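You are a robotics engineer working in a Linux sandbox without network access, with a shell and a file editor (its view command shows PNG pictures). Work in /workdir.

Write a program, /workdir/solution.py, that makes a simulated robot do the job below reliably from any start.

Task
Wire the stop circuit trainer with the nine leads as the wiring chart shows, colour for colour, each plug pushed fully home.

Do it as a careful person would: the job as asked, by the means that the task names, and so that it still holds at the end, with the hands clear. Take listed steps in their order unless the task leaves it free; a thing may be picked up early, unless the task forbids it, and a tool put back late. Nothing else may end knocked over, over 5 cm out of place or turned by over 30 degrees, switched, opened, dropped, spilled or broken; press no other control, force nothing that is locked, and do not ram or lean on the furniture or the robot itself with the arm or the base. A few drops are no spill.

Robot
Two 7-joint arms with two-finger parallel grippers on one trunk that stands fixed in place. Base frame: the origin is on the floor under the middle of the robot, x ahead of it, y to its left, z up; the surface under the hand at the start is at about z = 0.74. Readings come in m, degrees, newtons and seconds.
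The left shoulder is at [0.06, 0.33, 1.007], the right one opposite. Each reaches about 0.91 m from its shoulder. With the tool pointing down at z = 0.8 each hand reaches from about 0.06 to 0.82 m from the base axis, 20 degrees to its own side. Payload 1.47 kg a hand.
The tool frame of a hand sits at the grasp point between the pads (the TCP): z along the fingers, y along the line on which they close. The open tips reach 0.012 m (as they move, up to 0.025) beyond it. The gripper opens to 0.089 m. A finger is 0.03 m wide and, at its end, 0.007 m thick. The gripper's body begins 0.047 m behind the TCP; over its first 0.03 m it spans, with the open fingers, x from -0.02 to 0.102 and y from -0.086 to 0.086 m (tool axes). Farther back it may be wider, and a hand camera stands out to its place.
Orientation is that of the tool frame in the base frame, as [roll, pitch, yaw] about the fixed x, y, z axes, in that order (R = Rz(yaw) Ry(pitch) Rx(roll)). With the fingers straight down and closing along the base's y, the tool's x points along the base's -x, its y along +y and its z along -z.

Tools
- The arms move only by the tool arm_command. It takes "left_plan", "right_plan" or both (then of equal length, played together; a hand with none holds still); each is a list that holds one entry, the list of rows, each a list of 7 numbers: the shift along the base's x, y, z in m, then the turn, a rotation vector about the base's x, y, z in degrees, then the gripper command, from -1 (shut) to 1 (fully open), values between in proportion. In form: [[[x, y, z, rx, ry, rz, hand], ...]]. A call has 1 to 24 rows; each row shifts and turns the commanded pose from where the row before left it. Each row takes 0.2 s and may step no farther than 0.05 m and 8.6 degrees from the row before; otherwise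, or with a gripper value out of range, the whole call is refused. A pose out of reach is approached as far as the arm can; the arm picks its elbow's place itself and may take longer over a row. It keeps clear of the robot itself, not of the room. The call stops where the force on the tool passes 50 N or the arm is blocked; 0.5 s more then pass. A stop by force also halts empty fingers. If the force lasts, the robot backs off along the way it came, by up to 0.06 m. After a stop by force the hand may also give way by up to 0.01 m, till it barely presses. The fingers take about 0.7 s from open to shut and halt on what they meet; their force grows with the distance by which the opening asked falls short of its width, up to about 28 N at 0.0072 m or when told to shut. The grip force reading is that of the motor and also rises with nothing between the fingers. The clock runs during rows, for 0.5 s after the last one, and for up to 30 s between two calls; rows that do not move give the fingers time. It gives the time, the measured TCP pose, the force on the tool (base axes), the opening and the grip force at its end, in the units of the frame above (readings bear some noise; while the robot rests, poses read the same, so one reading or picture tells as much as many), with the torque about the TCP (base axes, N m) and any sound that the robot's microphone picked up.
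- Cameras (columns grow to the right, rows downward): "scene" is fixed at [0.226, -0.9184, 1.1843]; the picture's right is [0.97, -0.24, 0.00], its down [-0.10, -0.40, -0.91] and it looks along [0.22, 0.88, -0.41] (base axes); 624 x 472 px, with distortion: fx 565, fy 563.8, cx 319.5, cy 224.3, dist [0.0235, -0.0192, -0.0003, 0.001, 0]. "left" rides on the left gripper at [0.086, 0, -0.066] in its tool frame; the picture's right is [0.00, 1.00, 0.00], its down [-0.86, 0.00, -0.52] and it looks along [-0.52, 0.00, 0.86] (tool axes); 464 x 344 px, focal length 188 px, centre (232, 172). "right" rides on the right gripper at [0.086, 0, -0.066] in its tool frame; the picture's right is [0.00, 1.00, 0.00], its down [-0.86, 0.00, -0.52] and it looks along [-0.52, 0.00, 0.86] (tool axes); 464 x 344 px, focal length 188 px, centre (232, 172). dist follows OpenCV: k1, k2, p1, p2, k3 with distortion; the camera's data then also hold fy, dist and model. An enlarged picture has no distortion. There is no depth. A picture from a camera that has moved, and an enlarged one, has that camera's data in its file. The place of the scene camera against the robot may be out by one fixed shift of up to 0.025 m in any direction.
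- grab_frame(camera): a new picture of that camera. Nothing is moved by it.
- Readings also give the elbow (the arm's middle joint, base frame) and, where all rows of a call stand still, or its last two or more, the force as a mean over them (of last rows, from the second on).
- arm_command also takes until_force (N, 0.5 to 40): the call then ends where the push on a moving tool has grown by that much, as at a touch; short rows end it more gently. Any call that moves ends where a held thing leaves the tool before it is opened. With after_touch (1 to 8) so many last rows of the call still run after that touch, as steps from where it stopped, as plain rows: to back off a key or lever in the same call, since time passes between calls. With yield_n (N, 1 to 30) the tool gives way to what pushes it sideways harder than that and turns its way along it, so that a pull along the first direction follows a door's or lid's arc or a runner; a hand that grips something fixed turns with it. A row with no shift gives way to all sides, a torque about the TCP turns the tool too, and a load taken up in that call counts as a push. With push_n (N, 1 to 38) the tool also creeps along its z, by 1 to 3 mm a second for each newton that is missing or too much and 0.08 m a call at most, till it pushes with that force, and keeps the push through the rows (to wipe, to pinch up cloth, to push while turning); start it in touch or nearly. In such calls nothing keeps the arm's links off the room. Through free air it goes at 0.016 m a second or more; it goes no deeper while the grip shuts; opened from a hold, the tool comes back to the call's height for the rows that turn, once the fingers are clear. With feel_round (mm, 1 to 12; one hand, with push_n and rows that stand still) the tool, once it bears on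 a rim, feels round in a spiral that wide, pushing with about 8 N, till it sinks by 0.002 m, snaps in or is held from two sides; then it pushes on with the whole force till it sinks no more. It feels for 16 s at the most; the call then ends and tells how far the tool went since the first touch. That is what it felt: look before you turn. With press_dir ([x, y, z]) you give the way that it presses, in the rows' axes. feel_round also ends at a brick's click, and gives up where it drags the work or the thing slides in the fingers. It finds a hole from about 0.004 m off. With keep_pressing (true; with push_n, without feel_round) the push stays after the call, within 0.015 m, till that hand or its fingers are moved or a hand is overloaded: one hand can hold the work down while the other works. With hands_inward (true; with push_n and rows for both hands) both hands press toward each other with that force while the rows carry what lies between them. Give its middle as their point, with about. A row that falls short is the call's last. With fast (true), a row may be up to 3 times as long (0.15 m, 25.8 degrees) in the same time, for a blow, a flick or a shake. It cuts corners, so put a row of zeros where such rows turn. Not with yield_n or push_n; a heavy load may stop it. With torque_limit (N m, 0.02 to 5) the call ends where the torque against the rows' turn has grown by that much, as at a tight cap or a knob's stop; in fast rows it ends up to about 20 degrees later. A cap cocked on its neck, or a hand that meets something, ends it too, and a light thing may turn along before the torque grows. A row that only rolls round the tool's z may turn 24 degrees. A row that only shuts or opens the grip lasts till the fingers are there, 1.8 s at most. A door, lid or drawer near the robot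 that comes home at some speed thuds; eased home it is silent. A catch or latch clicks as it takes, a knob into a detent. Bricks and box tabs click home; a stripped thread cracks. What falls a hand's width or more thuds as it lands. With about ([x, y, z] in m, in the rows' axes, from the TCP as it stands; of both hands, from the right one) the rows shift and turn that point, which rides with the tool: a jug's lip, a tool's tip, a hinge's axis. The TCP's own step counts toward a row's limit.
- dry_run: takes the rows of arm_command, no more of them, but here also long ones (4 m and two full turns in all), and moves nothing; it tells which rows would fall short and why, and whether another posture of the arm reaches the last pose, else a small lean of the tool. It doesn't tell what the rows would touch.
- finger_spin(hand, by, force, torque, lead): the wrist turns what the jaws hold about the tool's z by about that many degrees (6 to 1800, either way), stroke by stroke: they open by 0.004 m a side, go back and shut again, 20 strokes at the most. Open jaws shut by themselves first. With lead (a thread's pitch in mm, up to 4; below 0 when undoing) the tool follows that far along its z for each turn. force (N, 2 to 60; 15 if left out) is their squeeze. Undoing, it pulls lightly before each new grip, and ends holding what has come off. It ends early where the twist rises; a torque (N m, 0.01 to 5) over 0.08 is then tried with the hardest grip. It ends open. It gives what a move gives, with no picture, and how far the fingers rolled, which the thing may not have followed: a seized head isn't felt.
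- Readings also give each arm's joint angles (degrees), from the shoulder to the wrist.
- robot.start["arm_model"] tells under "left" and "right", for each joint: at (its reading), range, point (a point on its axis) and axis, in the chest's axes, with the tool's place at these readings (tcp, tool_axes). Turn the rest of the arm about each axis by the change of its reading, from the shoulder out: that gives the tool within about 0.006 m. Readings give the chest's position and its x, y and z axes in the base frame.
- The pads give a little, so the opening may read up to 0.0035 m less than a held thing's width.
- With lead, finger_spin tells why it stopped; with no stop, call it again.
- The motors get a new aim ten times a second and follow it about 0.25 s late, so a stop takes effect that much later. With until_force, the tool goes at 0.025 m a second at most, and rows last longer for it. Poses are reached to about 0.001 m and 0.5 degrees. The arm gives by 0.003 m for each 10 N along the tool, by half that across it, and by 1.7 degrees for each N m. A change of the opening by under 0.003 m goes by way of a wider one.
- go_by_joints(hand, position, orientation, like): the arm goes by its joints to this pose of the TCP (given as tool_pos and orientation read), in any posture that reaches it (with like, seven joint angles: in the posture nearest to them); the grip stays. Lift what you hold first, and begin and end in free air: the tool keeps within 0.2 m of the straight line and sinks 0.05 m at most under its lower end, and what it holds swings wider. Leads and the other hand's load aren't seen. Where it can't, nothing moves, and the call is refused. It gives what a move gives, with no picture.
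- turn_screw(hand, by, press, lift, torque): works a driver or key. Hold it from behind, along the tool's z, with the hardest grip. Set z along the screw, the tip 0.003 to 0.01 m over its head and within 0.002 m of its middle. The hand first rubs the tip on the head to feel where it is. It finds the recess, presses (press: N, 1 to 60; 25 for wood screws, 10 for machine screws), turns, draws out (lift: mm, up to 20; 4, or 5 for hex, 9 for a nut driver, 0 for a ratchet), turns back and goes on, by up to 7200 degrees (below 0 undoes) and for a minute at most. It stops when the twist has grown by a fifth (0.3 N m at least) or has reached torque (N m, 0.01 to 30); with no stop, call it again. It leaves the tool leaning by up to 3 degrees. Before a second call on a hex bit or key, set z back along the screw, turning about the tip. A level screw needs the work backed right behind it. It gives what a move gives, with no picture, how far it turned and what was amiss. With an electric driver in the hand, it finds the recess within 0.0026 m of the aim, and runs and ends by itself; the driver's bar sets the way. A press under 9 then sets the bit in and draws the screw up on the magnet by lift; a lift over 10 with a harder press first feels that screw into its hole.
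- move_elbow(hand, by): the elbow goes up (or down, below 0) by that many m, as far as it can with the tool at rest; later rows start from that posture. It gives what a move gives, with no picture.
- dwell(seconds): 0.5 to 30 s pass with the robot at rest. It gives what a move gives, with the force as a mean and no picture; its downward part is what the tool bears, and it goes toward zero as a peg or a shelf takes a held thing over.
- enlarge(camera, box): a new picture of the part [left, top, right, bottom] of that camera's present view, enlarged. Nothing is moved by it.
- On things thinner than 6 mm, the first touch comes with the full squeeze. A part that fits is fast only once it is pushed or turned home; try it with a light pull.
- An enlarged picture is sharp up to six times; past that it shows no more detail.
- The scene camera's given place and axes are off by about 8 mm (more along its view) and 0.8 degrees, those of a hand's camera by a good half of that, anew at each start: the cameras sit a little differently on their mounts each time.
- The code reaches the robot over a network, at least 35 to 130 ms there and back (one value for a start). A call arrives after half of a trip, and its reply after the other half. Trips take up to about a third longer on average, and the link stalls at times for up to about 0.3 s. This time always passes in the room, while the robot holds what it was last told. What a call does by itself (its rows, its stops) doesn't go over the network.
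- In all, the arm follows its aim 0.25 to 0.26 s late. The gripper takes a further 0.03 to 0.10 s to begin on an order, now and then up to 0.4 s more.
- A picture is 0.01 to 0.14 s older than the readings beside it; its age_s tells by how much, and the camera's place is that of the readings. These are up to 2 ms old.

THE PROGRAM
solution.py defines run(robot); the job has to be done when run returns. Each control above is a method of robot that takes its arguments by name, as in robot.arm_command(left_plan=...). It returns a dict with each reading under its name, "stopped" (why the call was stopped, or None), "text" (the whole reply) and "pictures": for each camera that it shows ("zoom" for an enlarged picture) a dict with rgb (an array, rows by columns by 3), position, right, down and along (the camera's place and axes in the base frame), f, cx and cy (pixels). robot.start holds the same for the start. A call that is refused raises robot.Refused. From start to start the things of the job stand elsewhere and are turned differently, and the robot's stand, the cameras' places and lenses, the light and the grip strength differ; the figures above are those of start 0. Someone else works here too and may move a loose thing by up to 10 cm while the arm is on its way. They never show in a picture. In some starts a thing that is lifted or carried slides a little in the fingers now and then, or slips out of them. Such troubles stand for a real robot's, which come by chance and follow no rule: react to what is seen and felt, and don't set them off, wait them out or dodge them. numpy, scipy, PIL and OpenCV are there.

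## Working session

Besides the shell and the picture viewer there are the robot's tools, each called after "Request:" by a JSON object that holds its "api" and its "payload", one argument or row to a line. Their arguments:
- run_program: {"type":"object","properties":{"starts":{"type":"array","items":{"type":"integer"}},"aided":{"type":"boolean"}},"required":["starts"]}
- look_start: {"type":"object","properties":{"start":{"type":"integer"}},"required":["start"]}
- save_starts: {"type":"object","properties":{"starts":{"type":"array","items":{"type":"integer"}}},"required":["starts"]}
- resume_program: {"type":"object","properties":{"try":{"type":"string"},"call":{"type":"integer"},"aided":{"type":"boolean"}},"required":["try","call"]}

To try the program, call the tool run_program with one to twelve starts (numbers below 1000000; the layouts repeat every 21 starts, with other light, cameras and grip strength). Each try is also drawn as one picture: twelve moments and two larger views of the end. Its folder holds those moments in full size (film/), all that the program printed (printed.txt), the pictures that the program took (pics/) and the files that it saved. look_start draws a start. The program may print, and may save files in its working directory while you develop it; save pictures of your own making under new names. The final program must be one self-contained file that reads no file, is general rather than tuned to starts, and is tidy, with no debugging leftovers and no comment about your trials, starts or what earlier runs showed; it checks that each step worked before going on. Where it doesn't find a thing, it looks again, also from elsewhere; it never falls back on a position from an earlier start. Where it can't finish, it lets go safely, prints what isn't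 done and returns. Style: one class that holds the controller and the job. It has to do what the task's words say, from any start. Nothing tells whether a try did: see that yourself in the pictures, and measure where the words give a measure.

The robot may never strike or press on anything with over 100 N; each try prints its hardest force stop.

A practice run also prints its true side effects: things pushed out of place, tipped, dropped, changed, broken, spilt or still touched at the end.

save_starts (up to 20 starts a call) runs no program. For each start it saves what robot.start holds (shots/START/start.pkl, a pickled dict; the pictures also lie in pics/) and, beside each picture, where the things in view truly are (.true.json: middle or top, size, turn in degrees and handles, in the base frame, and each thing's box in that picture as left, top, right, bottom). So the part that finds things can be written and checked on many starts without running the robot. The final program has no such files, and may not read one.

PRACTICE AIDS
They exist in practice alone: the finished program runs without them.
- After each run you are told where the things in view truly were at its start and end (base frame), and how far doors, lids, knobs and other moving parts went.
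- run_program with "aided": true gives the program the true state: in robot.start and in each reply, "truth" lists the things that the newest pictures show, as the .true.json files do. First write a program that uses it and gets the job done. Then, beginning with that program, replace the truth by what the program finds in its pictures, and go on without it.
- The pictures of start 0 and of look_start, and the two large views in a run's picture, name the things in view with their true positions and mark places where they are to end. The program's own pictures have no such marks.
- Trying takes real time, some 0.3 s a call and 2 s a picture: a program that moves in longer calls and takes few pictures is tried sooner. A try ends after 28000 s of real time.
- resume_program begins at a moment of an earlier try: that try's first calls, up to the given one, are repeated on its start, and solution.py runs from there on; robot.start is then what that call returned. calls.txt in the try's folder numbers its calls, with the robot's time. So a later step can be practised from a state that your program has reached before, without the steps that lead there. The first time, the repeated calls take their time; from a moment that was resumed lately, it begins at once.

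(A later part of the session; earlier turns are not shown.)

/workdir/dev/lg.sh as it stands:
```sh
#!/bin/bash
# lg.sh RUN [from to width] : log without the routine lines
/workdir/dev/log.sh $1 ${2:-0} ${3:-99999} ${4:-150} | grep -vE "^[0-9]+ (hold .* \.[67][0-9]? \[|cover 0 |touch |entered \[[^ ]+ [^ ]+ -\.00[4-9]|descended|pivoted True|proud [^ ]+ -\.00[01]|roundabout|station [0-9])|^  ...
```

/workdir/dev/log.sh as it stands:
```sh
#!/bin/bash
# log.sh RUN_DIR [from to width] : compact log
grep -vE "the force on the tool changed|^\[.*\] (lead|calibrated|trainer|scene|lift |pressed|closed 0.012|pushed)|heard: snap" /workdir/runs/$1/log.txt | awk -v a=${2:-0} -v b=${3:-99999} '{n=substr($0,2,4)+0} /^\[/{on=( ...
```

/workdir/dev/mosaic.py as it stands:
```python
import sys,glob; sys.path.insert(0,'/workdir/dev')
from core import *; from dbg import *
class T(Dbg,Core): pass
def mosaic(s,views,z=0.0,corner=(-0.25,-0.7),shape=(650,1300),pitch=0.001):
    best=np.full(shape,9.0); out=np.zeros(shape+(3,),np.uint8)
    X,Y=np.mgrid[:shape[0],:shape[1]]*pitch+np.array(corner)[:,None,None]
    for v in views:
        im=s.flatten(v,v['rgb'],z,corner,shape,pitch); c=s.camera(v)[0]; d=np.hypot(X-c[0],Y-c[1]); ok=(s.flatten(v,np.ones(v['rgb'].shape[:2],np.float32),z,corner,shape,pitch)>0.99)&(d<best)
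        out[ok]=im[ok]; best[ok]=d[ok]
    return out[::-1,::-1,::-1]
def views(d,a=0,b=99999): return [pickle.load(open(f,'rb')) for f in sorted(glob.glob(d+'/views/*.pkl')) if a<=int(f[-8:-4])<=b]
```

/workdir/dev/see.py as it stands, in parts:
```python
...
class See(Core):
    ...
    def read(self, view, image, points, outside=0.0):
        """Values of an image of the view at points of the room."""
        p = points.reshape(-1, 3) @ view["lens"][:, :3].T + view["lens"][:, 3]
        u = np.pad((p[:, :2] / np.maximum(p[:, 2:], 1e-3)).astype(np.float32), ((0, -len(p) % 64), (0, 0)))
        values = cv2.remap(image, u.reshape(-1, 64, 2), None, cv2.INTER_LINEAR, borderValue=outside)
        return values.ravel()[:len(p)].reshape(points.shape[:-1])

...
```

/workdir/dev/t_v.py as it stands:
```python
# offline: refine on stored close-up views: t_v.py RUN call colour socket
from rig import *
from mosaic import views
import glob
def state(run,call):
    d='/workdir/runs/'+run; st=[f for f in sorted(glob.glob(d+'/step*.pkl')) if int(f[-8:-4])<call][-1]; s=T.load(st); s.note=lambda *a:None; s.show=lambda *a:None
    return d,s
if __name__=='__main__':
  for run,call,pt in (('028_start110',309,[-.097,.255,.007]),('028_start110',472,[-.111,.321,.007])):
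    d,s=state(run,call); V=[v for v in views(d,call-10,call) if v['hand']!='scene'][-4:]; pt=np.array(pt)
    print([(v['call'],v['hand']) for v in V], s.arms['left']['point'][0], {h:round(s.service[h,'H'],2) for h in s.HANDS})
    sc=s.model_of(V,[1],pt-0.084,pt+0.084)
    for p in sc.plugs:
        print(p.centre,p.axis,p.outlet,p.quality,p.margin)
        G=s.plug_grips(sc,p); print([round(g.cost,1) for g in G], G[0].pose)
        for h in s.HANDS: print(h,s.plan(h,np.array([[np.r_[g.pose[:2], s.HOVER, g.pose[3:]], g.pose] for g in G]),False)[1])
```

```bash
cd /workdir; for k in 200 201 202 203 204 205 206 207 208 209; do echo "$k: $(grep -E '\] face' runs/033_start$k/log.txt | sed -E 's/.*face//' | tr '\n' ' ') drops $(grep -c 'put down 0.000' runs/033_start$k/log.txt) pivots $(grep -c 'pivoted' runs/033_start$k/log.txt)"; done; grep -A3 calibrated runs/033_start209/log.txt | cut -c1-700 | tail -8; grep -E "\] (hold|pivoted|descended|closed|refined <|touch)" runs/033_start209/log.txt | sed -E 's/  +/ /g' | cut -c1-130 | head -70
```

```text
200:  left [-0.0003 -0.0005 -0.0005]  right [-0.0009 -0.0011 -0.0011]  drops 0 pivots 16
201:  left [-0.0005 -0.0003 -0.0005]  right [-0.001  -0.001  -0.0011]  drops 0 pivots 18
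202:  left [-0.0009 -0.0011 -0.001 ]  right [-0.0009 -0.0011 -0.0011]  drops 0 pivots 18
203:  left [-0.0008 -0.0006 -0.0005]  right [-0.0007 -0.001  -0.0009]  drops 0 pivots 16
204:  left [-0.0006 -0.0005 -0.0004]  right [-0.0001 -0.     -0.    ]  drops 1 pivots 17
205:  left [-0.0006 -0.0005 -0.0006]  right [-0.0005 -0.0003 -0.0003]  drops 0 pivots 18
206:  left [-0.001 -0.001 -0.001]  right [-0.0009 -0.0009 -0.0008]  drops 0 pivots 17
207:  left [-0.0004 -0.0005 -0.0003]  right [-0.0006 -0.0004 -0.0005]  drops 0 pivots 17
208:  left [-0.0006 -0.0006 -0.0007]  right [-0.0001 -0.0002 -0.0002]  drops 0 pivots 18
209:  left [-0.0026 -0.0025 -0.0024]  right [-0.0009 -0.0009 -0.0009]  drops 6 pivots 16
[  68  108.2     4]   cmd right 9 {'until_force': 2} [-0.1001  0.0348  0.0593 -0.1903  0.2    -0.1   ] w 0.0001 F [-0.4 -0.4  0.8]  ["stopped in row 9 (right hand): the force on the tool changed by as much as was asked; the commanded pose now lies on the row's line, as far along as the tool got"]
[  73  116.7     4]   cmd right 9 {'until_force': 2} [-0.0308 -0.0425  0.0593  0.3097 -0.2     0.2   ] w 0.0001 F [-0.6  0.2  0.2]  ["stopped in row 9 (right hand): the force on the tool changed by as much as was asked; the commanded pose now lies on the row's line, as far along as the tool got"]
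[  78  125.2     4]   cmd right 9 {'until_force': 2} [-0.1    -0.118   0.0593 -0.1903  0.1    -0.1   ] w 0.0001 F [-0.2 -0.5  0.9]  ["stopped in row 9 (right hand): the force on the tool changed by as much as was asked; the commanded pose now lies on the row's line, as far along as the tool got"]
--
[  80  127.7     5] calibrated [17, 11, 16, 14, 5, 16, 8, 5, 13, 17, 14, 14, 8, 15, 4, 5] 0.12501599934536667 [ 0.4305  0.0051  0.7393 -0.0003] {'left': array([-0.0021, -0.0005, -0.0128,  0.001 , -0.0022,  0.0117,  0.0004, -0.0005, -0.0003]), 'right': array([ 0.0003,  0.0004,  0.0046,  0.0052, -0.0008, -0.0002, -0.0004,  0.0005,  0.0003])} {'left': array([-0.0001,  0.0001, -0.0019]), 'right': array([0.0004, 0.0001, 0.0001])}
[  80  127.7     9] ===== 0 [] stalls 0 pops 0
[ 114  173.1    22] leads y2/10/27/b2.1 y2/8/29/b0.0 g2/17/7/b2.3 g1/55/7/b1.0 b2/28/13/b2.6 b2/9/14/b1.4 r2/14/27/b2.8 r2/27/21/b0.0 k1/60/15/b4.3
[ 114  173.1    22] scene [82, 94, 107] (26,311,6 q87 m70) (83,109,6 q68 m39) (87,382,6 q84 m69) (167,327,6 q90 m73) (88,372,17 q45 m74) (5,231,7 q91 m72) (66,193,7 q62 m62) (91,-30,33 q71 m34) (37,-382,6 q79 m61) (83,-141,8 q84 m147) (84,-187,7 q74 m53) (85,-314,8 q55 m46) (126,-413,7 q82 m46) (134,-200,11 q81 m155) (23,-293,6 q83 m64) (139,-392,7 q64 m46) (57,-275,16 q47 m69)
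[ 124 198.2 24] refined <yellow plug B left [ 26 311 6] c4.0+0.0>
[ 131 213.2 24] descended [ 0.0004 0.0002 0.0001 0.0866 -0. -0.2 ] [-0.6999 -0.2002 0.6 ] False
[ 132 214.2 24] closed 0.0121
[ 182 291.8 37] refined <yellow plug B left [ 27 327 6] c4.0+0.0>
[ 188 304.3 37] descended [-0.0002 -0.0006 -0.0006 0.047 0.2 -0. ] [-0.0999 -0.3 0. ] False
[ 189 305.3 37] closed 0.0128
[ 244 401.8 58] refined <yellow plug B left [ 71 369 6] c2.8+0.0>
[ 249 411.6 58] descended [-0.0004 0.0001 -0.0004 -0.0749 -0.1 0. ] [-0.9 -0.1003 -0.1 ] False
[ 250 412.6 58] closed 0.0124
[ 263 456.0 59] pivoted False [ 0.5998 0.5002 -0.2 ] 0.0
[ 312 529.6 74] refined <yellow cable67 B left [182 262 4] c3.0+0.0>
[ 318 541.1 74] descended [ 0.0002 -0. 0.0004 0.0282 0.1 -0.1 ] [-0.1999 -0.2001 -0.1 ] False
[ 319 542.1 74] closed 0.0028
[ 378 652.9 91] refined <yellow plug B right [-91 255 6] c3.2+0.0>
[ 386 667.6 91] descended [-0.0008 0.0006 -0.0006 -0.0642 -0.1 0. ] [-0.0002 0.7 -0.3 ] False
[ 387 668.8 92] closed 0.0126
[ 400 713.6 92] pivoted True [ 2.6001 -0.2992 -0.3 ] 0.0118
[ 410 729.4 93] hold [-10.9 0. 10.2] angle [-0.4 0.3] tip [-11.2 0.2 58.2] 0.66 [0.8 0. 0. 0. 0.3]
[ 412 733.9 93] touch [0.0007 0.0003 0.0011] [ 0.1001 -0.4 0. ]
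[ 413 735.0 93] hold [-12.3 -0. 11.2] angle [0.2 0.3] tip [-12.1 0.2 59.2] 0.67 [0.8 0. 0. 0. 0.3]
[ 478 831.2 110] refined <red cable88 J right [ 151 -276 18] c5.7+0.0>
[ 484 843.5 110] descended [ 0. -0.0007 -0.0008 -0.1248 0.1 0. ] [-0.2999 -0.2001 -0.1 ] False
[ 485 844.5 110] closed 0.0024
[ 541 928.9 124] descended [-0.0002 0. 0. 0.0165 -0.2 0. ] [ 0.2999 0.2001 -0.3 ] False
[ 542 929.9 124] closed 0.0123
[ 559 972.3 125] hold [ 1. 0.1 12.5] angle [ 0.4 -0.4] tip [ 1.4 -0.2 60.5] 0.68 [1. 0. 0. 0. 0.3]
[ 561 977.1 125] touch [ 0.0001 -0.0005 0.0005] [1.0999 0.3004 0.7 ]
[ 562 978.1 125] hold [ 0.5 0.1 13. ] angle [ 0.7 -0.3] tip [ 1.1 -0.2 61. ] 0.68 [1. 0. 0. 0. 0.3]
[ 572 988.1 126] hold [ 0.5 0.1 13. ] angle [ 0.4 -0.3] tip [ 0.8 -0.1 61. ] 0.68 [1. 0. 0. 0. 0.3]
[ 574 993.0 126] touch [ 0.0002 -0.0011 -0.0001] [ 0.2003 -0.9999 0. ]
[ 575 994.1 126] hold [ 0.6 0.2 12.9] angle [ 0.3 -0.4] tip [ 0.9 -0.1 60.9] 0.68 [1. 0. 0. 0. 0.3]
[ 585 1004.6 127] hold [ 0.6 0.1 12.9] angle [ 0.5 -0.2] tip [ 1. -0.1 60.9] 0.68 [1. 0. 0. 0. 0.3]
[ 587 1009.2 127] touch [ 0.0002 -0.001 0.0002] [ 0.9 -0.0997 0.1 ]
[ 588 1010.2 127] hold [ 0.4 0.1 13.1] angle [ 0.6 -0.2] tip [ 0.9 -0.1 61.1] 0.68 [1. 0. 0. 0. 0.3]
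[ 661 1110.3 141] refined <yellow plug F left [-74 311 6] c4.4+0.0>
[ 670 1129.2 141] descended [-0.0002 -0.0002 -0.0001 -0.0054 0.1 0.1 ] [ 0.3001 -0.1999 -0.2 ] False
[ 671 1130.4 141] closed 0.0115
[ 679 1147.2 141] pivoted False [-0.7006 1.7998 -1.2 ] 0.0004
[ 725 1214.0 155] refined <yellow plug F right [-129 200 7] c17.8+0.0>
[ 732 1226.7 155] descended [ 0.0001 -0. 0.0003 -0.2849 0.1 -0.1 ] [-0.3999 -0.3001 2.1 ] False
[ 733 1227.9 155] closed 0.0124
[ 740 1248.2 156] pivoted True [-0.0005 1.7 0.3 ] 0.0119
[ 751 1265.5 157] hold [-6.6 0.2 17.7] angle [-5.2 -0.1] tip [-11. 0.1 65.5] 0.72 [1. 0. 0. 0. 0.3]
[ 753 1270.2 157] touch [-0.0001 0.0003 -0.0014] [ 0.6 -0.0998 0.7 ]
[ 754 1271.2 157] hold [-5.2 0.2 16.4] angle [-5.8 -0.1] tip [-10.1 0.1 64.2] 0.73 [1. 0. 0. 0. 0.3]
[ 804 1337.6 160] refined <yellow plug A left [188 199 7] c1.3+0.0>
[ 809 1349.5 160] descended [-0.0004 0.0002 -0.0001 0.1632 0.1 0. ] [-1.0001 0.2997 -0.1 ] False
[ 810 1350.5 160] closed 0.0121
[ 824 1393.1 161] pivoted False [0.9 0.0003 0.5 ] 0.0002
[ 873 1463.0 176] refined <red cable107 J right [ 146 -270 46] c11.8+0.0>
[ 880 1474.5 176] descended [ 0.0007 -0.0003 0.0005 -0.1367 0.1 0. ] [ 0.4003 -0.8999 -1.3 ] False
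[ 881 1475.5 176] closed 0.0024
[ 943 1592.5 197] refined <green plug D left [-89 139 41] c0.1+0.0>
[ 949 1604.8 197] descended [ 0.0004 -0.0003 -0.0001 -0.0382 -0.1 0. ] [ 0.6997 1.0002 -0.4 ] False
[ 950 1605.8 197] closed 0.012
[ 965 1650.8 198] pivoted True [-0.3999 -0.3001 -0.9 ] 0.0122
[ 977 1665.4 199] hold [-1.4 0.3 24. ] angle [-13.7 -0.1] tip [-12.8 0.2 70.6] 0.68 [0. 1. 0. 0. 0.3]
[ 979 1670.8 199] touch [-0.0006 -0.0002 -0.0036] [0.5999 0.4002 0.6 ]
[ 980 1671.8 199] hold [ 1.5 0.1 21. ] angle [-14.6 0. ] tip [-10.6 0.2 67.5] 0.68 [0. 1. 0. 0. 0.3]
[1041 1766.3 219] refined <green cable147 C left [ 25 299 31] c5.2+0.0>
[1047 1776.6 219] descended [ 0.0001 0.0001 -0.0002 -0.235 -0. 0. ] [-0.2997 -1.0001 0.5 ] False
[1048 1777.6 219] closed 0.0
[1099 1857.0 238] refined <yellow cable38 A left [ 90 343 3] c2.0+0.0>
[1104 1866.6 238] descended [ -0.0003 0.0002 -0.0005 -360.0954 -0.1 0. ] [-0.7999 -0.4003 0.3 ] False
[1105 1867.6 238] closed 0.0027
[1166 1978.2 253] refined <yellow cable67 A left [164 299 44] c1.8+0.0>
[1172 1988.5 253] descended [-0.0001 -0.0007 0.0002 -0.068 0.1 -0.2 ] [-0.3001 0.1999 0. ] False
[1173 1989.5 253] closed 0.0028
[1234 2105.3 268] refined <green cable88 C left [ 47 294 25] c2.6+0.0>
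[1240 2116.8 268] descended [-0.0007 0.0006 -0.0005 0.0042 -0. 0.1 ] [ 0.1001 -0.2 0.1 ] False
```

```bash
cd /workdir/dev; cat > t_z.py <<'EOF'
import re,numpy as np
np.set_printoptions(precision=1,suppress=True,linewidth=200)
for k in range(200,210):
    L=open('/workdir/runs/033_start%d/log.txt'%k).read().split('\n'); R={'left':[],'right':[]}; P={'left':[],'right':[]}; T={'left':[],'right':[]}; piv=False; t=False
    for l in L:
        m=re.search(r'  cmd (left|right)',l)
        if m: hand=m.group(1)
        if 'pivoted True' in l: piv=True; t=False
        if '] touch' in l and piv: t=True; tz=float(re.search(r'touch \[(.*?)\]',l).group(1).split()[2])
        if '] hold' in l and piv and t:
            v=re.search(r'hold \[(.*?)\] angle \[(.*?)\]',l); R[hand].append([*map(float,v.group(1).split()),float(v.group(2).split()[0])]); T[hand].append(tz*1000); piv=False
        if '] proud' in l: P[hand].append(float(l.split()[-1])*1000)
    for h in R:
        r=np.array(R[h]).reshape(-1,4); print(k,h[0],'x',np.median(r[:,0]),'z',r[:,2].round().astype(int),'proud %.1f'%np.median(P[h]), 'ang',np.median(r[:,3]))
EOF
python t_z.py; grep -E "\] calibrated" ../runs/033_start20[0-9]/log.txt | awk 'NR%3==0' | sed -E 's/.*calibrated \[[^]]*\]//; s/array//g; s/ +/ /g' | cut -c1-330
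```

```text
200 l x -10.100000000000001 z [13 14 11 11 15 20 10 17] proud -0.0 ang -2.3
200 r x -7.35 z [12 13 18 12 14 20 20 21] proud -0.2 ang -5.15
201 l x -10.35 z [22 12 13 11 19 12 13 12] proud 0.3 ang -1.35
201 r x -6.85 z [11 12 17 16 11 14 13 18 21 16] proud -0.5 ang -4.65
202 l x -3.7 z [20] proud -0.1 ang -7.7
202 r x -8.899999999999999 z [12 18 12 13 13 10 13 13 19 10 18 14 18 12 19 13] proud -0.1 ang -1.55
203 l x -8.8 z [12 16 14 12 14 12 14 21 13] proud -0.0 ang -3.2
203 r x -8.5 z [14 12 12 19 12 20 17] proud -0.3 ang -4.3
204 l x -9.85 z [19 12 14 11 21 11] proud 0.2 ang 0.0
204 r x -8.05 z [11 20 20 12 19 15 21 14 14 13] proud -0.1 ang -2.85
205 l x -9.1 z [12 19 12 22 21 14 12] proud 0.1 ang -0.6
205 r x -8.1 z [13 14 20 13 13 22 12 10 14 19 21] proud -0.1 ang -3.1
206 l x -9.15 z [14 11 13 15] proud -0.0 ang -3.8
206 r x -8.05 z [11 14 14 16 11 11 14 22 15 13 21 18] proud -0.4 ang -5.3
207 l x -11.3 z [15 15 12 11 12 10] proud -0.0 ang 1.1500000000000001
207 r x -11.1 z [12 13 12 11  7 12 13 21 13  9 14] proud 0.2 ang -0.2
208 l x -8.9 z [13 15 13 16 14 12 10 18 11] proud 0.0 ang -3.9
208 r x -9.7 z [10 12 11 11 14 11 14 12 13] proud 0.1 ang -2.4
209 l x 0.95 z [21 21] proud -1.9 ang -14.05
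209 r x -5.5 z [11 16 18 19 16] proud 0.1 ang -5.8
 0.06505359092418295 [ 0.4296 0.0549 0.7396 -0.0005] {'left': ([-0.0014, 0.0016, 0.0072, -0.0047, 0.0007, -0.0125, -0. , 0.0007, -0.0003]), 'right': ([-0.0033, 0.0005, 0.0046, -0.002 , -0.0026, -0.0059, 0. , -0.0007, 0.0003])} {'left': ([-0.0002, 0. , 0.0003]), 'right': ([-0.0004, -0. , 0.0001])}
 0.1330870125557185 [ 0.5302 -0.0441 0.7396 -0.0001] {'left': ([-0.0045, 0.0015, 0.0029, -0.004 , 0.0023, -0.0016, 0.0008, -0.0002, -0.0001]), 'right': ([ 0.004 , 0.0018, -0.0034, -0.0101, 0.0015, -0.0041, -0.0008, 0.0002, 0.0001])} {'left': ([0.0003, 0.0005, 0.0004]), 'right': ([ 0.0002, 0.0004, -0.0001])}
 0.10084487222876927 [ 0.4302 -0.0954 0.7396 0.0004] {'left': ([-0.0011, 0.0023, 0.0075, -0.0081, 0.0027, 0.0005, -0.0008, -0.0002, -0.0002]), 'right': ([ 0.004 , -0.0046, -0.0036, 0.0051, 0.0003, -0.0002, 0.0008, 0.0002, 0.0002])} {'left': ([ 0.0002, -0.0003, 0.0003]), 'right': ([ 0.0001, -0.0004, 0.0001])}
 0.10041113524932298 [ 0.4808 0.1052 0.7396 -0. ] {'left': ([-0.0035, -0.0006, -0.0068, 0.0004, 0.0069, -0.0006, 0.0003, -0.0006, -0.0001]), 'right': ([-0.001 , 0.004 , -0.0086, 0.0042, -0.002 , -0.0032, -0.0003, 0.0006, 0.0001])} {'left': ([0.0006, 0.0002, 0.0004]), 'right': ([0.0005, 0.0001, 0.0001])}
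 0.0968926575891211 [0.48 0.0053 0.7395 0.0004] {'left': ([-0.003 , 0.0022, 0.0002, 0.0044, -0.0081, 0.0059, 0.0002, 0.0007, -0.0003]), 'right': ([ 0.0021, 0.0011, -0.0089, 0.0124, -0.0061, 0.0013, -0.0002, -0.0007, 0.0003])} {'left': ([-0.0002, 0.0001, 0.0003]), 'right': ([-0.0002, 0.0001, 0.0002])}
 0.1164953569234432 [ 0.4804 -0.0448 0.7395 0.0002] {'left': ([-0.0031, -0.0019, 0.012 , 0.0043, 0.0023, 0.0019, -0.0005, -0.0003, -0.0003]), 'right': ([-0.0024, -0.0012, 0.0025, -0.0044, -0.002 , 0.0034, 0.0005, 0.0003, 0.0003])} {'left': ([ 0.0003, -0.0002, 0.0004]), 'right': ([ 0.0002, -0.0002, 0.0003])}
 0.12173260253626976 [ 0.4301 -0.0443 0.7397 0.0009] {'left': ([-0.0003, -0.0001, 0.0013, 0.0038, 0.0055, 0.0006, 0.0002, -0.0005, -0.0001]), 'right': ([-0.0009, 0.0037, 0.0004, -0.0015, -0.0081, -0.0059, -0.0002, 0.0005, 0.0001])} {'left': ([0.0002, 0.0001, 0.0004]), 'right': ([0.0004, 0.0002, 0.0001])}
 0.09533473315226765 [ 0.5293 -0.0448 0.7395 -0.0003] {'left': ([ 0.0033, -0.0004, -0.001 , -0.0023, -0.0022, 0.0016, 0.0004, 0.0006, -0.0003]), 'right': ([-0.0015, 0.0044, 0.0036, -0.0063, -0.0095, -0.0058, -0.0004, -0.0006, 0.0003])} {'left': ([-0.0001, 0.0002, 0.0001]), 'right': ([-0.0002, 0.0001, 0.0003])}
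 0.07039362068498863 [0.5299 0.1046 0.7394 0.0001] {'left': ([-0.0001, 0.0027, -0.0057, 0.0024, 0.0002, -0.0019, -0.0007, -0.0001, -0.0003]), 'right': ([ 0.0007, 0.004 , 0.0084, -0.0057, 0.0054, -0.0053, 0.0007, 0.0001, 0.0003])} {'left': ([ 0.0001, -0.0003, 0.0002]), 'right': ([ 0.0001, -0.0004, 0.0002])}
 0.12501599934536667 [ 0.4305 0.0051 0.7393 -0.0003] {'left': ([-0.0021, -0.0005, -0.0128, 0.001 , -0.0022, 0.0117, 0.0004, -0.0005, -0.0003]), 'right': ([ 0.0003, 0.0004, 0.0046, 0.0052, -0.0008, -0.0002, -0.0004, 0.0005, 0.0003])} {'left': ([-0.0001, 0.0001, -0.0019]), 'right': ([0.0004, 0.0001, 0.0001])}
```

```bash
cd /workdir/dev; cat > t_z.py <<'EOF'
from t_v import *
for run in ('033_start209','033_start208'):
    d,s=state(run,100)
    for v in views(d,0,130):
        if v['hand']!='scene': print(v['call'],v['hand'],((v["position"] - v["tool"][1] @ s.EYE - v["tool"][0])*1000).round(1), ((v["position"] - v["tool"][0])@v["tool"][1]*1000).round(1), v.get('age_s'))
    break
print(s.touches)
EOF
python t_z.py; head -30 ../runs/033_start209/log.txt | cut -c1-220
```

```text
5 left [ 1.4  1.1 -1. ] [ 84.9   0.6 -64.3] 0.037
7 left [-0.3  1.  -1.7] [ 84.6   0.6 -64.6] 0.034
9 left [-1.   0.5 -1.7] [ 85.1  -0.6 -64.2] 0.028
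11 left [-1.1 -0.7 -1.1] [ 85.4  -0.5 -64.4] 0.049
14 left [-0.8  0.6 -1.9] [ 85.1  -0.6 -64.1] 0.036
17 left [-0.8  0.8 -1.8] [ 85.1  -0.8 -64.1] 0.05
20 left [-1.   0.6 -1.7] [ 84.9  -0.6 -64.3] 0.041
23 left [-0.7  0.8 -1.6] [ 85.3  -0.8 -64.4] 0.041
47 right [ 0.9 -0.4 -0.3] [ 87.   -0.7 -65.8] 0.03
50 right [ 0.7 -0.7 -0.3] [ 86.8   0.5 -65.2] 0.023
53 right [ 0.8 -0.3 -0.1] [ 85.9   0.7 -65.7] 0.014
55 right [ 0.4 -0.4  0. ] [ 85.7  -0.1 -65.7] 0.022
58 right [ 0.8 -0.4  0.1] [ 87.    0.4 -65.7] 0.019
60 right [ 0.9 -0.4 -0.1] [ 87.1   0.4 -65.5] 0.039
62 right [ 0.8 -0.2 -0.3] [ 86.9   0.2 -65.4] 0.013
64 right [ 1.  -0.7 -0.4] [ 87.2   0.7 -65.3] 0.033
82 right [ 0.8 -0.3 -0.1] [ 87.    0.3 -65.6] 0.023
85 right [ 0.8 -0.5 -0.3] [ 87.1   0.5 -65.6] 0.034
88 right [ 1.  -0.3 -0.1] [ 87.2   0.3 -65.5] 0.035
91 right [ 0.7 -0.4 -0. ] [ 86.7   0.4 -65.4] 0.039
94 right [ 0.5 -0.2 -0.1] [ 86.6   0.2 -65.6] 0.042
97 right [ 0.2 -0.5 -0. ] [ 86.4   0.5 -65.7] 0.03
99 right [ 0.9 -0.5  0.1] [ 87.1   0.5 -65.7] 0.023
101 right [ 1.  -0.2 -0.1] [ 87.2   0.2 -65.9] 0.017
107 left [-1.5  0.6 -0.6] [ 84.9  -0.6 -64.9] 0.026
109 left [-0.9  0.9 -1.7] [ 85.   -0.9 -64.3] 0.023
112 left [-0.1  0.5 -1.8] [ 85.1  -0.5 -64.4] 0.02
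114 left [-0.7  0.7 -1.7] [ 85.2  -0.7 -64.3] 0.02
116 left [-0.6  0.5 -1.9] [ 85.2  -0.5 -64.1] 0.027
119 left [-1.2  0.7 -1.6] [ 85.3  -0.6 -64. ] 0.024
121 left [-0.4  0.2 -1.8] [ 85.4  -0.2 -64.1] 0.031
124 left [-0.4  0.2 -1.9] [ 85.6  -0.5 -64. ] 0.048
{'left': np.float64(0.7994), 'right': np.float64(0.7993)}
[   0    0.0     1] trainer (np.float32(0.39795625), array([0.426, 0.004]), np.float64(0.0))
[  18   28.2     2]   ODDJUMP left [[41.0, -2.0, 5.0, 134.0, -10.0, 42.0, 53.0], [72.0, 2.0, 0.0, 128.0, -13.0, 47.0, 80.0], [53.0, 2.0, 19.0, 128.0, -14.0, 47.0, 81.0]]
[  23   32.6     2] calibrated [17, 11, 16, 14, 5, 15, 8, 5] 0.10017628263048153 [0.4299 0.0057 0.7402 0.0003] {'left': array([-0.0022, -0.0002, -0.0133,  0.0014, -0.0026,  0.012 ,  0.    ,  0.    , -0.    ]), 'right': a
[  28   42.8     2]   cmd left 9 {'until_force': 2} [-0.0997  0.0354  0.0576 -0.2199  0.1     0.1   ] w 0.0 F [-0.7  0.4 -0.1]  ["stopped in row 9 (left hand): the force on the tool changed by as much as was asked; the c
[  33   51.4     2]   cmd left 9 {'until_force': 2} [-0.0302 -0.0422  0.0577  0.2801  0.1     0.1   ] w 0.0 F [ 0.7 -0.1  0.4]  ["stopped in row 9 (left hand): the force on the tool changed by as much as was asked; the c
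[  38   60.3     2]   cmd left 9 {'until_force': 2} [-0.0999 -0.1181  0.0578 -0.1199 -0.3    -0.1   ] w 0.0 F [-0.1  0.8 -0.2]  ["stopped in row 9 (left hand): the force on the tool changed by as much as was asked; the c
[  40   62.6     2] face left [-0.0026 -0.0025 -0.0024]
[  64   98.1     4] calibrated [17, 11, 16, 14, 5, 16, 8, 5, 13, 17, 14, 14, 8, 15, 4, 5] 0.10260589792867064 [ 0.4304  0.0052  0.7397 -0.0002] {'left': array([-0.0021, -0.0005, -0.0128,  0.001 , -0.0023,  0.0118,  0.000
[  68  108.2     4]   cmd right 9 {'until_force': 2} [-0.1001  0.0348  0.0593 -0.1903  0.2    -0.1   ] w 0.0001 F [-0.4 -0.4  0.8]  ["stopped in row 9 (right hand): the force on the tool changed by as much as was asked; 
[  73  116.7     4]   cmd right 9 {'until_force': 2} [-0.0308 -0.0425  0.0593  0.3097 -0.2     0.2   ] w 0.0001 F [-0.6  0.2  0.2]  ["stopped in row 9 (right hand): the force on the tool changed by as much as was asked; 
[  78  125.2     4]   cmd right 9 {'until_force': 2} [-0.1    -0.118   0.0593 -0.1903  0.1    -0.1   ] w 0.0001 F [-0.2 -0.5  0.9]  ["stopped in row 9 (right hand): the force on the tool changed by as much as was asked; 
[  80  127.7     4] face right [-0.0009 -0.0009 -0.0009]
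[  80  127.7     5] calibrated [17, 11, 16, 14, 5, 16, 8, 5, 13, 17, 14, 14, 8, 15, 4, 5] 0.12501599934536667 [ 0.4305  0.0051  0.7393 -0.0003] {'left': array([-0.0021, -0.0005, -0.0128,  0.001 , -0.0022,  0.0117,  0.000
[  80  127.7     9] ===== 0 [] stalls 0 pops 0
[ 114  173.1    22] leads y2/10/27/b2.1 y2/8/29/b0.0 g2/17/7/b2.3 g1/55/7/b1.0 b2/28/13/b2.6 b2/9/14/b1.4 r2/14/27/b2.8 r2/27/21/b0.0 k1/60/15/b4.3
[ 114  173.1    22] scene [82, 94, 107] (26,311,6 q87 m70) (83,109,6 q68 m39) (87,382,6 q84 m69) (167,327,6 q90 m73) (88,372,17 q45 m74) (5,231,7 q91 m72) (66,193,7 q62 m62) (91,-30,33 q71 m34) (37,-382,6 q79 m61) (83,-1
[ 114  173.1    22] lead yellow [array([0.167, 0.327, 0.006]), array([0.083, 0.109, 0.006])] doubt 10 buried 2.1
[ 114  173.1    22] lead yellow [array([0.087, 0.382, 0.006]), array([0.026, 0.311, 0.006])] doubt 8 buried 0.0
[ 114  173.1    22] lead green [array([ 0.091, -0.03 ,  0.033]), array([0.005, 0.231, 0.007])] doubt 17 buried 2.3
[ 114  173.1    22] lead green [array([0.066, 0.193, 0.007])] doubt 55 buried 1.0
[ 114  173.1    22] lead blue [array([ 0.083, -0.141,  0.008]), array([ 0.085, -0.314,  0.008])] doubt 28 buried 2.6
[ 114  173.1    22] lead blue [array([ 0.037, -0.382,  0.006]), array([ 0.084, -0.187,  0.007])] doubt 9 buried 1.4
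[ 114  173.1    22] lead red [array([ 0.134, -0.2  ,  0.011]), array([ 0.023, -0.293,  0.006])] doubt 14 buried 2.8
[ 114  173.1    22] lead red [array([ 0.139, -0.392,  0.007]), array([ 0.126, -0.413,  0.007])] doubt 27 buried 0.0
[ 114  173.1    23] lead black [array([ 0.057, -0.275,  0.016])] doubt 60 buried 4.3
[ 114  173.1    23] choices <yellow plug B left [ 26 311   6] c4.4+4.3> <yellow plug B left [ 87 382   6] c4.5+4.3> <yellow cable67 B left [ 73 327  16] c2.1+11.3> <red cable157 J right [ 167 -403   79] c7.7+16.7>
[ 124  198.2    24] scene [116] (26,311,6 q90 m78) (82,385,18 q67 m92)
[ 124  198.2    24] refined <yellow plug B left [ 26 311   6] c4.0+0.0>
[ 131  213.2    24] descended [ 0.0004  0.0002  0.0001  0.0866 -0.     -0.2   ] [-0.6999 -0.2002  0.6   ] False
[ 132  214.2    24] closed 0.0121
```

```bash
cd /workdir/dev; cat > t_z.py <<'EOF'
from t_v import *
np.set_printoptions(precision=2)
for k in range(200,210):
    d,s=state('033_start%d'%k,200); V=views(d,0,900); out=''
    for h in s.HANDS:
        W=[v for v in V if v['hand']==h]
        A=np.vstack([np.c_[v['tool'][1],np.eye(3)] for v in W]); y=np.concatenate([v['position']-v['tool'][0] for v in W])
        x=np.linalg.lstsq(A,y,rcond=None)[0]
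        ax=np.mean([np.array([v['right'],v['down'],v['along']])@v['tool'][1] for v in W],0)
        rot=Rotation.from_matrix(ax@s.EYE_AXES.T).as_rotvec(degrees=True)
        out+=' | %s e%s b%s rms %.2f touch %.1f rot%s'%(h[0],(x[:3]-s.EYE)*1000,x[3:]*1000,np.std(A@x-y)*1000,1000*(s.origin[2]+s.FACE+s.TIPS-s.touches[h]),rot)
    print(k,out)
EOF
python t_z.py
```

```text
200  | l e[ 0.23 -0.01 -0.46] b[-0.22 -0.73  0.12] rms 0.19 touch 0.3 rot[ 0.   -0.01  0.03] | r e[ 0.26 -0.   -0.38] b[-0.47  0.69 -0.5 ] rms 0.18 touch 0.4 rot[ 0.01 -0.02  0.03]
201  | l e[ 0.2  -0.04 -0.31] b[-0.61  0.6   0.26] rms 0.21 touch 0.4 rot[-0.    0.03  0.07] | r e[ 0.21 -0.03 -0.35] b[ 0.94  0.17 -0.49] rms 0.21 touch 0.3 rot[-0.01  0.03  0.07]
202  | l e[ 0.21 -0.03 -0.53] b[ 0.84 -0.23 -0.01] rms 0.14 touch 0.6 rot[-0.01 -0.   -0.01] | r e[ 0.22 -0.01 -0.41] b[-0.71 -0.56 -0.55] rms 0.19 touch 0.4 rot[-0.01 -0.02 -0.  ]
203  | l e[ 0.18 -0.04 -0.43] b[0.16 0.77 0.12] rms 0.19 touch 0.4 rot[-0.1   0.02 -0.03] | r e[ 0.18 -0.03 -0.47] b[ 0.65 -0.61 -0.57] rms 0.16 touch 0.4 rot[-0.09  0.01 -0.04]
204  | l e[ 0.18  0.02 -0.48] b[-0.42 -0.6   0.09] rms 0.20 touch 0.3 rot[-0.06  0.03 -0.06] | r e[ 0.19 -0.03 -0.36] b[-0.12  0.83 -0.44] rms 0.20 touch 0.2 rot[-0.05  0.04 -0.06]
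205  | l e[ 0.15 -0.03 -0.46] b[0.71 0.05 0.07] rms 0.18 touch 0.4 rot[-0.05 -0.    0.11] | r e[ 0.21 -0.01 -0.37] b[-0.32 -0.56 -0.28] rms 0.17 touch 0.3 rot[-0.03  0.01  0.11]
206  | l e[ 0.18  0.02 -0.3 ] b[0.02 0.55 0.25] rms 0.18 touch 0.5 rot[0.   0.04 0.07] | r e[ 0.24 -0.01 -0.38] b[ 0.45 -0.36 -0.32] rms 0.17 touch 0.3 rot[0.02 0.03 0.06]
207  | l e[ 0.21 -0.05 -0.48] b[-0.46 -0.42  0.06] rms 0.21 touch 0.2 rot[ 0.11 -0.02  0.01] | r e[ 0.2  -0.03 -0.36] b[ 0.05  0.74 -0.36] rms 0.20 touch 0.4 rot[ 0.09 -0.02  0.01]
208  | l e[ 0.24 -0.08 -0.28] b[ 0.75 -0.16  0.28] rms 0.18 touch 0.3 rot[ 0.03 -0.05  0.04] | r e[ 0.22 -0.02 -0.45] b[-0.59 -0.57 -0.54] rms 0.19 touch 0.2 rot[ 0.03 -0.05  0.03]
209  | l e[-0.96  0.01  1.56] b[-0.13  0.72  0.13] rms 0.21 touch 0.1 rot[-0.01  0.01 -0.03] | r e[ 0.17 -0.01 -0.32] b[ 0.74 -0.34 -0.38] rms 0.17 touch 0.2 rot[-0.02  0.01 -0.04]
```

```bash
cd /workdir; dev/lg.sh 033_start201 880 1400 135 | grep -vE "^[0-9]+ (approach|spot|hold|jump refused|leads|face)" | head -60; ls runs/033_start201/views | awk -F. '$1>880&&$1<1130{printf "%s ",$1}'
```

```text
891 refined <yellow plug A left [20 374 6] c3.5+0.0>
941 proud A .0046
944 RESULT plug A True
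944 ===== 7 ['F', 'A'] stalls 1 pops 0
952 caught ((0.0008), (0, np.int64(12), ([[-. , -1. , . ],
 [-.2588, .9659, . ]])))
952 UNPINCH A <yellow cable35 A left [-11 56 38] c38.0+0.0> [-1. . .] (9, ([-.0461, .0657, .0626, -143.3, . , . ]))
970 proud A .0027
972 ===== 7 ['F', 'A'] stalls 2 pops 0
982 caught ((0.0009), (0, np.int64(13), ([[.2588, -.9659, . ],
 [-.2588, .9659, . ]])))
982 UNPINCH A <yellow cable25 A left [-1 64 37] c40.8+0.0> [-.9659 -.2588 . ] (9, ([-.0315, .0613, .0626, -126.5, . , . ]))
1000 proud A .0027
1002 ===== 7 ['F', 'A'] stalls 3 pops 0
1012 caught ((0.0009), (0, np.int64(13), ([[.2588, -.9659, . ],
 [-.2588, .9659, . ]])))
1012 UNPINCH A None [-.9659 -.2588 . ] None
1022 proud A .0025
1024 ===== 7 ['F', 'A'] stalls 4 pops 0
1058 RESEAT A <yellow plug A left [0 90 52] c40.2+0.0>
1084 cover 24 [690, 196, 0, 0, 0] 1080
1084 sweep [.0023 .0055 . ] [-.0115 -.0277 . ]
1099 cover 26 [557, 204, 0, 0, 0] 1095
1099 sweep [.0023 .0055 . ] [-.0142 -.0342 . ]
1112 cover 11 [661, 192, 9, 0, 0] 1108
1132 proud A .0002
1135 ===== 7 ['F', 'A'] stalls 0 pops 0
1175 refined <yellow plug E left [24 261 6] c6.6+0.0>
1225 proud E 1.4e-05
1228 RESULT second E True
1228 ===== 8 ['A', 'E'] stalls 0 pops 0
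1228 choices <green plug C left [-105 -34 44] c0.7+6.7> <green cable77 C left [-90 13 64] c2.6+12.4>
1238 refined <green plug C left [-105 -34 44] c2.3+0.0>
1288 proud C .0004
1291 RESULT plug C True
1291 ===== 9 ['E', 'C'] stalls 0 pops 0
1333 refined <green plug G left [42 270 6] c6.3+0.0>
1379 proud G 1.4e-05
1382 RESULT second G True
1382 ===== 10 ['C', 'G'] stalls 0 pops 0
1382 choices <red plug J right [58 -166 35] c11.9+27.9> <red cable47 J right [92 -135 32] c7.8+41.5> <blue plug M right [97 -89 40] c29
1395 refined <red plug J right [58 -166 37] c4.5+0.0>
0883 0886 0889 0891 0903 0917 0919 0921 0944 0946 0948 0950 0952 0975 0977 0979 0982 1005 1007 1009 1012 1027 1030 1032 1035 1037 1039 1041 1043 1050 1052 1055 1058 1075 1080 1082 1084 1095 1097 1099 1108 1110 1112 
```

```bash
cd /workdir; cat dev/t_p.py; rm -f pics/a.png; cd dev; python t_p.py 033_start201 690 1250 4 0.8
```

```text
# t_p.py RUN a b cols scale : scene-camera peeks
from vis import *
a=sys.argv; ims=[]
for v in views('/workdir/runs/'+a[1],int(a[2]),int(a[3])):
    if v['hand']=='scene':
        im=v['rgb'][...,::-1].copy(); cv2.putText(im,str(v['call']),(4,22),0,0.8,(255,0,255),2); ims.append(im)
mont(ims,'/workdir/pics/a.png',int(a[4]),float(a[5]))
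```

View /workdir/pics/a.png

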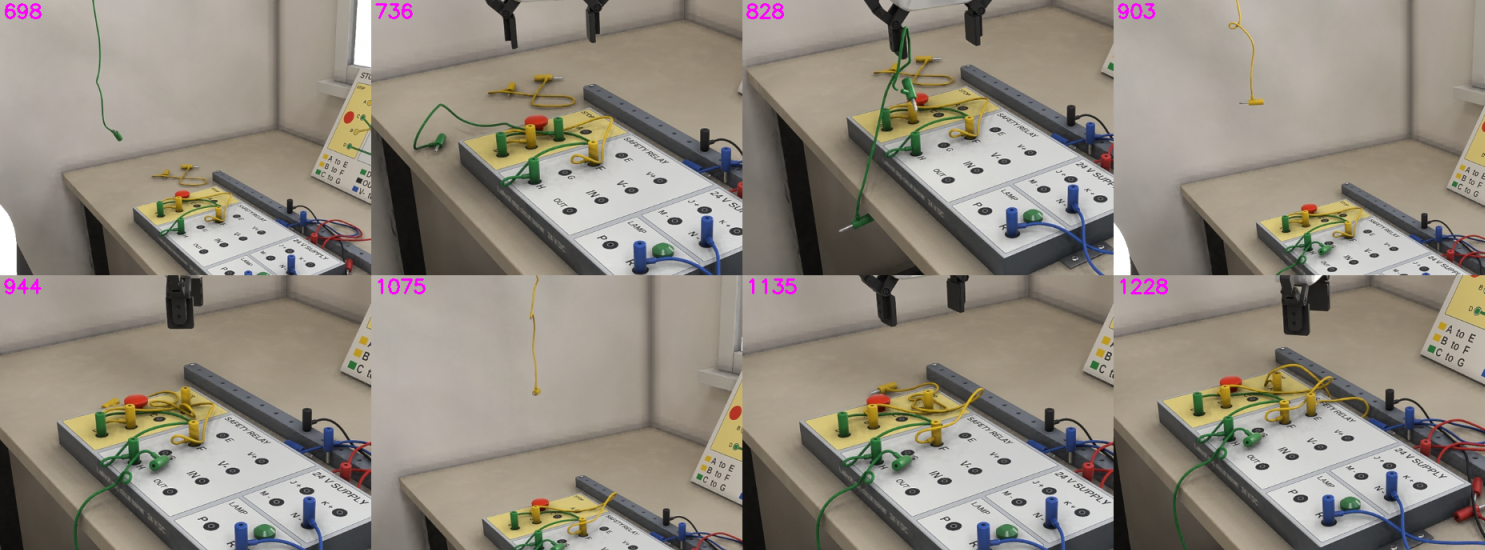

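```bash
cd /workdir; dev/log.sh 033_start201 736 890 150 | grep -vE "^[0-9]+ (jump refused|leads|face)" | head -50; echo; for k in 200 201 202 203 204 205 206 207 208; do grep -E "heard: (pop|thud)" runs/033_start$k/log.txt | grep -v "'until_force': 25" | sed -E 's/ +/ /g' | cut -c1-170 | sed "s/^/$k /"; done
```

```text
736 RESULT plug C True
736 ===== 7 ['F', 'C'] stalls 0 pops 0
780 refined <green plug G right [-150 239 6] c9.1+0.0>
789 descended [-.0002 .0002 .0002 .0116 -. -.1 ] [.3999 .5001 .1 ] False
792 spot [-.11 .2 . ] .0123
793 station 2 (place=([-.01 , .165, . ]), yaw=90, cost=(2.1))
797 pivoted True [-.9005 3.1 -.8 ] .012
800 cmd right 15 [-.2009 .0527 .3267 84.5 8.9 -.1 ] w .012 F [-.1 -.4 .2] ['heard: pop']
800 approach (([-.2 , .05, .33, 84.5, 9. , . ]), (1.7), (1.3))
807 cover 0 [60, 344, 0, 2, 0] 803
807 hold [-7.3 -.7 16.6] angle [-4.5 .7] tip [-11.1 -.1 64.4] .61 [. 1. . . .3]
809 touch [-.0002 . -.0003] [-1.1 -.1002 1.2 ]
810 hold [-7.1 -.7 16.3] angle [-4.2 .7] tip [-10.5 -.1 64.2] .62 [. 1. . . .3]
813 entered [.0001 -.0004 -.0063] [-.0001 1. .2 ]
825 proud G .0007
827 cmd right 2 [-.0783 .0023 .1828 84.3 -. -.1 ] w .0888 F [-.4 .3 -.2] ['heard: pop']
828 RESULT second G True
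828 ===== 8 ['C', 'G'] stalls 0 pops 2
832 proud R -.0004
838 proud N -.0006
844 proud H -.0004
850 proud G -1
856 proud F -.0005
862 proud D -.0003
868 proud B -.0005
874 proud C -1
876 ===== 6 ['B', 'F'] stalls 0 pops 0
876 choices <yellow plug A left [19 373 9] c4.7+4.9> <yellow cable48 A left [64 349 9] c1.6+10.8> <yellow plug A left [84 386 7] c11.8+3.8> <green cab

200 [1228 2066.4 167] cmd right 20 [ 0.1785 -0.4503 0.5406 -6.4742 30.3 0. ] w 0.0029 F [ 0.2 0. -0.4] ['heard: thud']
201 [ 800 1377.0 114] cmd right 15 [-0.2009 0.0527 0.3267 84.5086 8.9 -0.1 ] w 0.012 F [-0.1 -0.4 0.2] ['heard: pop']
201 [ 827 1418.4 115] cmd right 2 [-0.0783 0.0023 0.1828 84.3086 -0. -0.1 ] w 0.0888 F [-0.4 0.3 -0.2] ['heard: pop']
203 [2159 3571.2 319] cmd right 3 [ 0.0982 -0.1265 0.1411 -18.6982 -0.1 0. ] w 0.0023 F [-0.2 0.3 -1.8] ['heard: pop']
205 [1527 2382.5 229] cmd right 14 {'until_force': 5} [ 0.0395 -0.3158 0.5415 -3.5127 30.1 0. ] w 0.0018 F [ 0.4 -0.3 -0.9] ['heard: thud, thud']
207 [1068 1876.1 167] cmd left 11 [ 0.111 0.3598 0.5407 -1.4831 30.2 0. ] w 0.0022 F [-0.1 0.1 -0.6] ['heard: thud']
207 [1758 3077.5 235] cmd right 24 [ 0.01 -0.3614 0.5379 -8.8831 29.9 0. ] w 0.0026 F [-0.9 0.2 -1. ] ['heard: thud']
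208 [1283 2189.0 209] cmd left 6 [ 0.0961 0.2694 0.2815 0.0965 -10.8 0.2 ] w 0.089 F [-0.4 -0.1 -0.4] ['heard: thud']
```

```bash
cd /workdir; awk '{n=substr($0,2,4)+0} /^\[/{on=(n>=895&&n<=925)} on' runs/033_start200/log.txt | sed -E 's/ +/ /g' | cut -c1-330; sed -n 910,922p runs/033_start200/calls.txt | cut -c1-250; grep -hE "stopped in row|blocked|lean|touch" runs/033_start20*/log.txt | grep -v "changed by as much" | grep -v "\] touch" | grep -v "the held thing\|has left" | sed -E 's/ +/ /g' | cut -c1-300 | head -30
```

```text
[ 898 1534.3 118] cmd left 13 {'until_force': 2} [ -0.0404 -0.0006 0.0945 -64.9742 -0.4 -0.4 ] w 0.0 F [-0.3 -0.4 0.3] ["stopped in row 10 (left hand): the force on the tool changed by as much as was asked; the commanded pose now lies on the row's line, as far along as the tool got"]
[ 899 1536.3 118] cmd left 14 {'until_force': 19} [ -0.0392 -0.0014 0.0943 -64.8742 0.2 -0.2 ] w 0.0 F [-0.2 0.8 0.6] ["stopped in row 7 (left hand): the force on the tool changed by as much as was asked; the commanded pose now lies on the row's line, as far along as the tool got"]
[ 899 1536.3 118] pressed [ 0.0008 -0.0014 0.0041 0.0315 0.2 -0.2 ] [-0.2004 0.7999 0.6 ]
[ 901 1538.9 118] cmd left 8 {'until_force': 2} [ -0.0405 -0.0004 0.0943 -64.8742 -0.2 0.2 ] w 0.0 F [-0.1 -0.4 0.6] ["stopped in row 5 (left hand): the force on the tool changed by as much as was asked; the commanded pose now lies on the row's line, as far along as the tool got"]
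[ 902 1540.9 118] cmd left 14 {'until_force': 28} [ -0.04 -0.0009 0.0903 -64.8742 -0.2 0.2 ] w 0.0 F [0.1 0.6 0.4] ['heard: snap', 'stopped in row 7 (left hand): the force on the tool passed its limit at 50 N (the readings are from after the stop); the commanded pose is now the measured one']
[ 902 1540.9 118] pressed [-0. -0.0009 0.0001 0.0315 -0.2 0.2 ] [0.0997 0.6 0.4 ]
[ 904 1543.7 118] cmd left 6 {'until_force': 2} [ -0.0403 0.0001 0.0902 -64.8742 0.1 -0.2 ] w 0.0 F [ 0. -1.2 1.2] ["stopped in row 5 (left hand): the force on the tool changed by as much as was asked; the commanded pose now lies on the row's line, as far along as the tool got"]
[ 904 1543.7 118] proud F 1.9453016566528536e-05
[ 907 1545.5 118] RESULT second F True
[ 907 1545.5 118] ===== 8 ['B', 'F'] stalls 0 pops 0
[ 907 1545.5 118] lead yellow [array([0.02 , 0.424, 0.007]), array([0.091, 0.367, 0.007])] doubt 9 buried 0.0
[ 907 1545.5 119] lead blue [array([ 0.063, -0.095, 0.006]), array([0.094, 0.031, 0.039])] doubt 12 buried 3.4
[ 907 1545.5 119] lead red [array([ 0.048, -0.28 , 0.007]), array([ 0.077, -0.02 , 0.007])] doubt 17 buried 0.6
[ 907 1545.5 119] lead red [array([ 0.08 , -0.26 , 0.007])] doubt 43 buried 1.6
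[ 907 1545.5 119] lead black [array([ 0.111, -0.062, 0.035])] doubt 56 buried 2.7
[ 907 1545.5 119] choices <yellow plug A left [ 20 424 7] c5.8+1.3> <yellow cable67 A left [ 15 372 7] c1.9+8.3> <red cable158 J right [ 76 -151 18] c20.9+25.8>
[ 910 1550.0 120] jump refused it found no way there; nothing moved [[-10. -32. -1. 163. 3. 36. -13.]
 [-57. -44. 25. 176. 74. 37. -93.]]
[ 912 1551.9 120] jump refused it found no way there; nothing moved [[-33. -36. 8. 169. 36. 36. -55.]
 [-57. -44. 25. 176. 74. 37. -93.]]
[ 913 1551.9 120] roundabout [0. 0. 3.5961 0. 6.5014]
[ 914 1554.0 120] jump refused it found no way there; nothing moved [[-25. -11. 1. 114. 0. 77. -23.]
 [-57. -44. 25. 176. 74. 37. -93.]]
[ 916 1555.9 120] jump refused it found no way there; nothing moved [[-45. -25. 4. 146. 33. 60. -68.]
 [-57. -44. 25. 176. 74. 37. -93.]]
[ 918 1559.2 120] cmd left 4 [ -0.0467 0.4323 0.2225 -7.5742 22.8 -13.8 ] w 0.0889 F [ 0.3 -0.4 0.2] ['the left forearm leant on something, up to 33 N', 'stopped in row 1 (left hand): the arm was blocked (forearm on something outside); the commanded pose is now the measured one']
[ 923 1565.2 121] scene [910] (20,423,7 q89 m71)
[ 923 1565.2 121] refined <yellow plug A left [ 20 423 7] c5.5+0.0>
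910 1565.2 s arm_command
911 1565.3 s enlarge
912 1569.8 s go_by_joints
913 1570.8 s arm_command
914 1572.2 s arm_command
915 1573.7 s arm_command
916 1576.5 s arm_command
917 1577.8 s arm_command
918 1578.6 s arm_command
919 1579.7 s arm_command
920 1581.5 s arm_command
921 1585.4 s arm_command
922 1586.7 s arm_command
[ 902 1540.9 118] cmd left 14 {'until_force': 28} [ -0.04 -0.0009 0.0903 -64.8742 -0.2 0.2 ] w 0.0 F [0.1 0.6 0.4] ['heard: snap', 'stopped in row 7 (left hand): the force on the tool passed its limit at 50 N (the readings are from after the stop); the commanded pose is now the measured one']
[ 918 1559.2 120] cmd left 4 [ -0.0467 0.4323 0.2225 -7.5742 22.8 -13.8 ] w 0.0889 F [ 0.3 -0.4 0.2] ['the left forearm leant on something, up to 33 N', 'stopped in row 1 (left hand): the arm was blocked (forearm on something outside); the commanded pose is now the measured one']
[ 576 995.2 84] cmd left 14 {'until_force': 28} [-0.0786 0.0885 0.0903 66.9086 -0.2 0.4 ] w 0.0003 F [ 0.8 -0.1 0.7] ['heard: snap', 'stopped in row 9 (left hand): the force on the tool passed its limit at 50 N (the readings are from after the stop); the commanded pose is now the measured one']
[2673 4162.6 323] cmd right 13 {'until_force': 28} [-0.1159 -0.1688 0.0929 20.9873 0.6 -0.2 ] w 0.0001 F [-1.1 -1.6 5.2] ['stopped in row 9 (right hand): the force on the tool passed its limit at 50 N (the readings are from after the stop); the commanded pose is now the measured one']
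[1424 2399.9 192] cmd right 14 {'until_force': 28} [ -0.0394 0.0912 0.0899 -15.0513 -0.1 -0.1 ] w 0.0 F [-0.9 -0.2 0.3] ['heard: snap', 'stopped in row 9 (right hand): the force on the tool passed its limit at 50 N (the readings are from after the stop); the commanded pose is now the measured one']
[2134 3694.4 261] cmd right 14 {'until_force': 19} [ -0.1188 -0.1694 0.0905 -30.0831 -0.2 0.2 ] w 0.0 F [-0.2 1.2 0.8] ['heard: snap', 'stopped in row 7 (right hand): the force on the tool passed its limit at 50 N (the readings are from after the stop); the commanded pose is now the measured one']
[ 264 422.0 44] cmd left 14 {'until_force': 28} [ -0.119 -0.0008 0.0901 -106.9035 0.1 -0.1 ] w 0.0001 F [-0.3 0.2 -0.3] ['heard: snap', 'stopped in row 8 (left hand): the force on the tool passed its limit at 50 N (the readings are from after the stop); the commanded pose is now the measured one']
[2599 4331.1 337] cmd right 13 {'until_force': 19} [-0.1128 0.0914 0.0904 55.8965 0.8 -0.1 ] w 0.0001 F [-1.8 -1. 2.7] ['stopped in row 11 (right hand): the force on the tool passed its limit at 50 N (the readings are from after the stop); the commanded pose is now the measured one']
[1656 2834.8 340] cmd right 14 {'until_force': 19} [-0.1192 -0.1695 0.0903 15.2183 -0.1 -0.2 ] w 0.0001 F [-0.3 0.4 -0.1] ['heard: snap', 'stopped in row 7 (right hand): the force on the tool passed its limit at 50 N (the readings are from after the stop); the commanded pose is now the measured one'
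```

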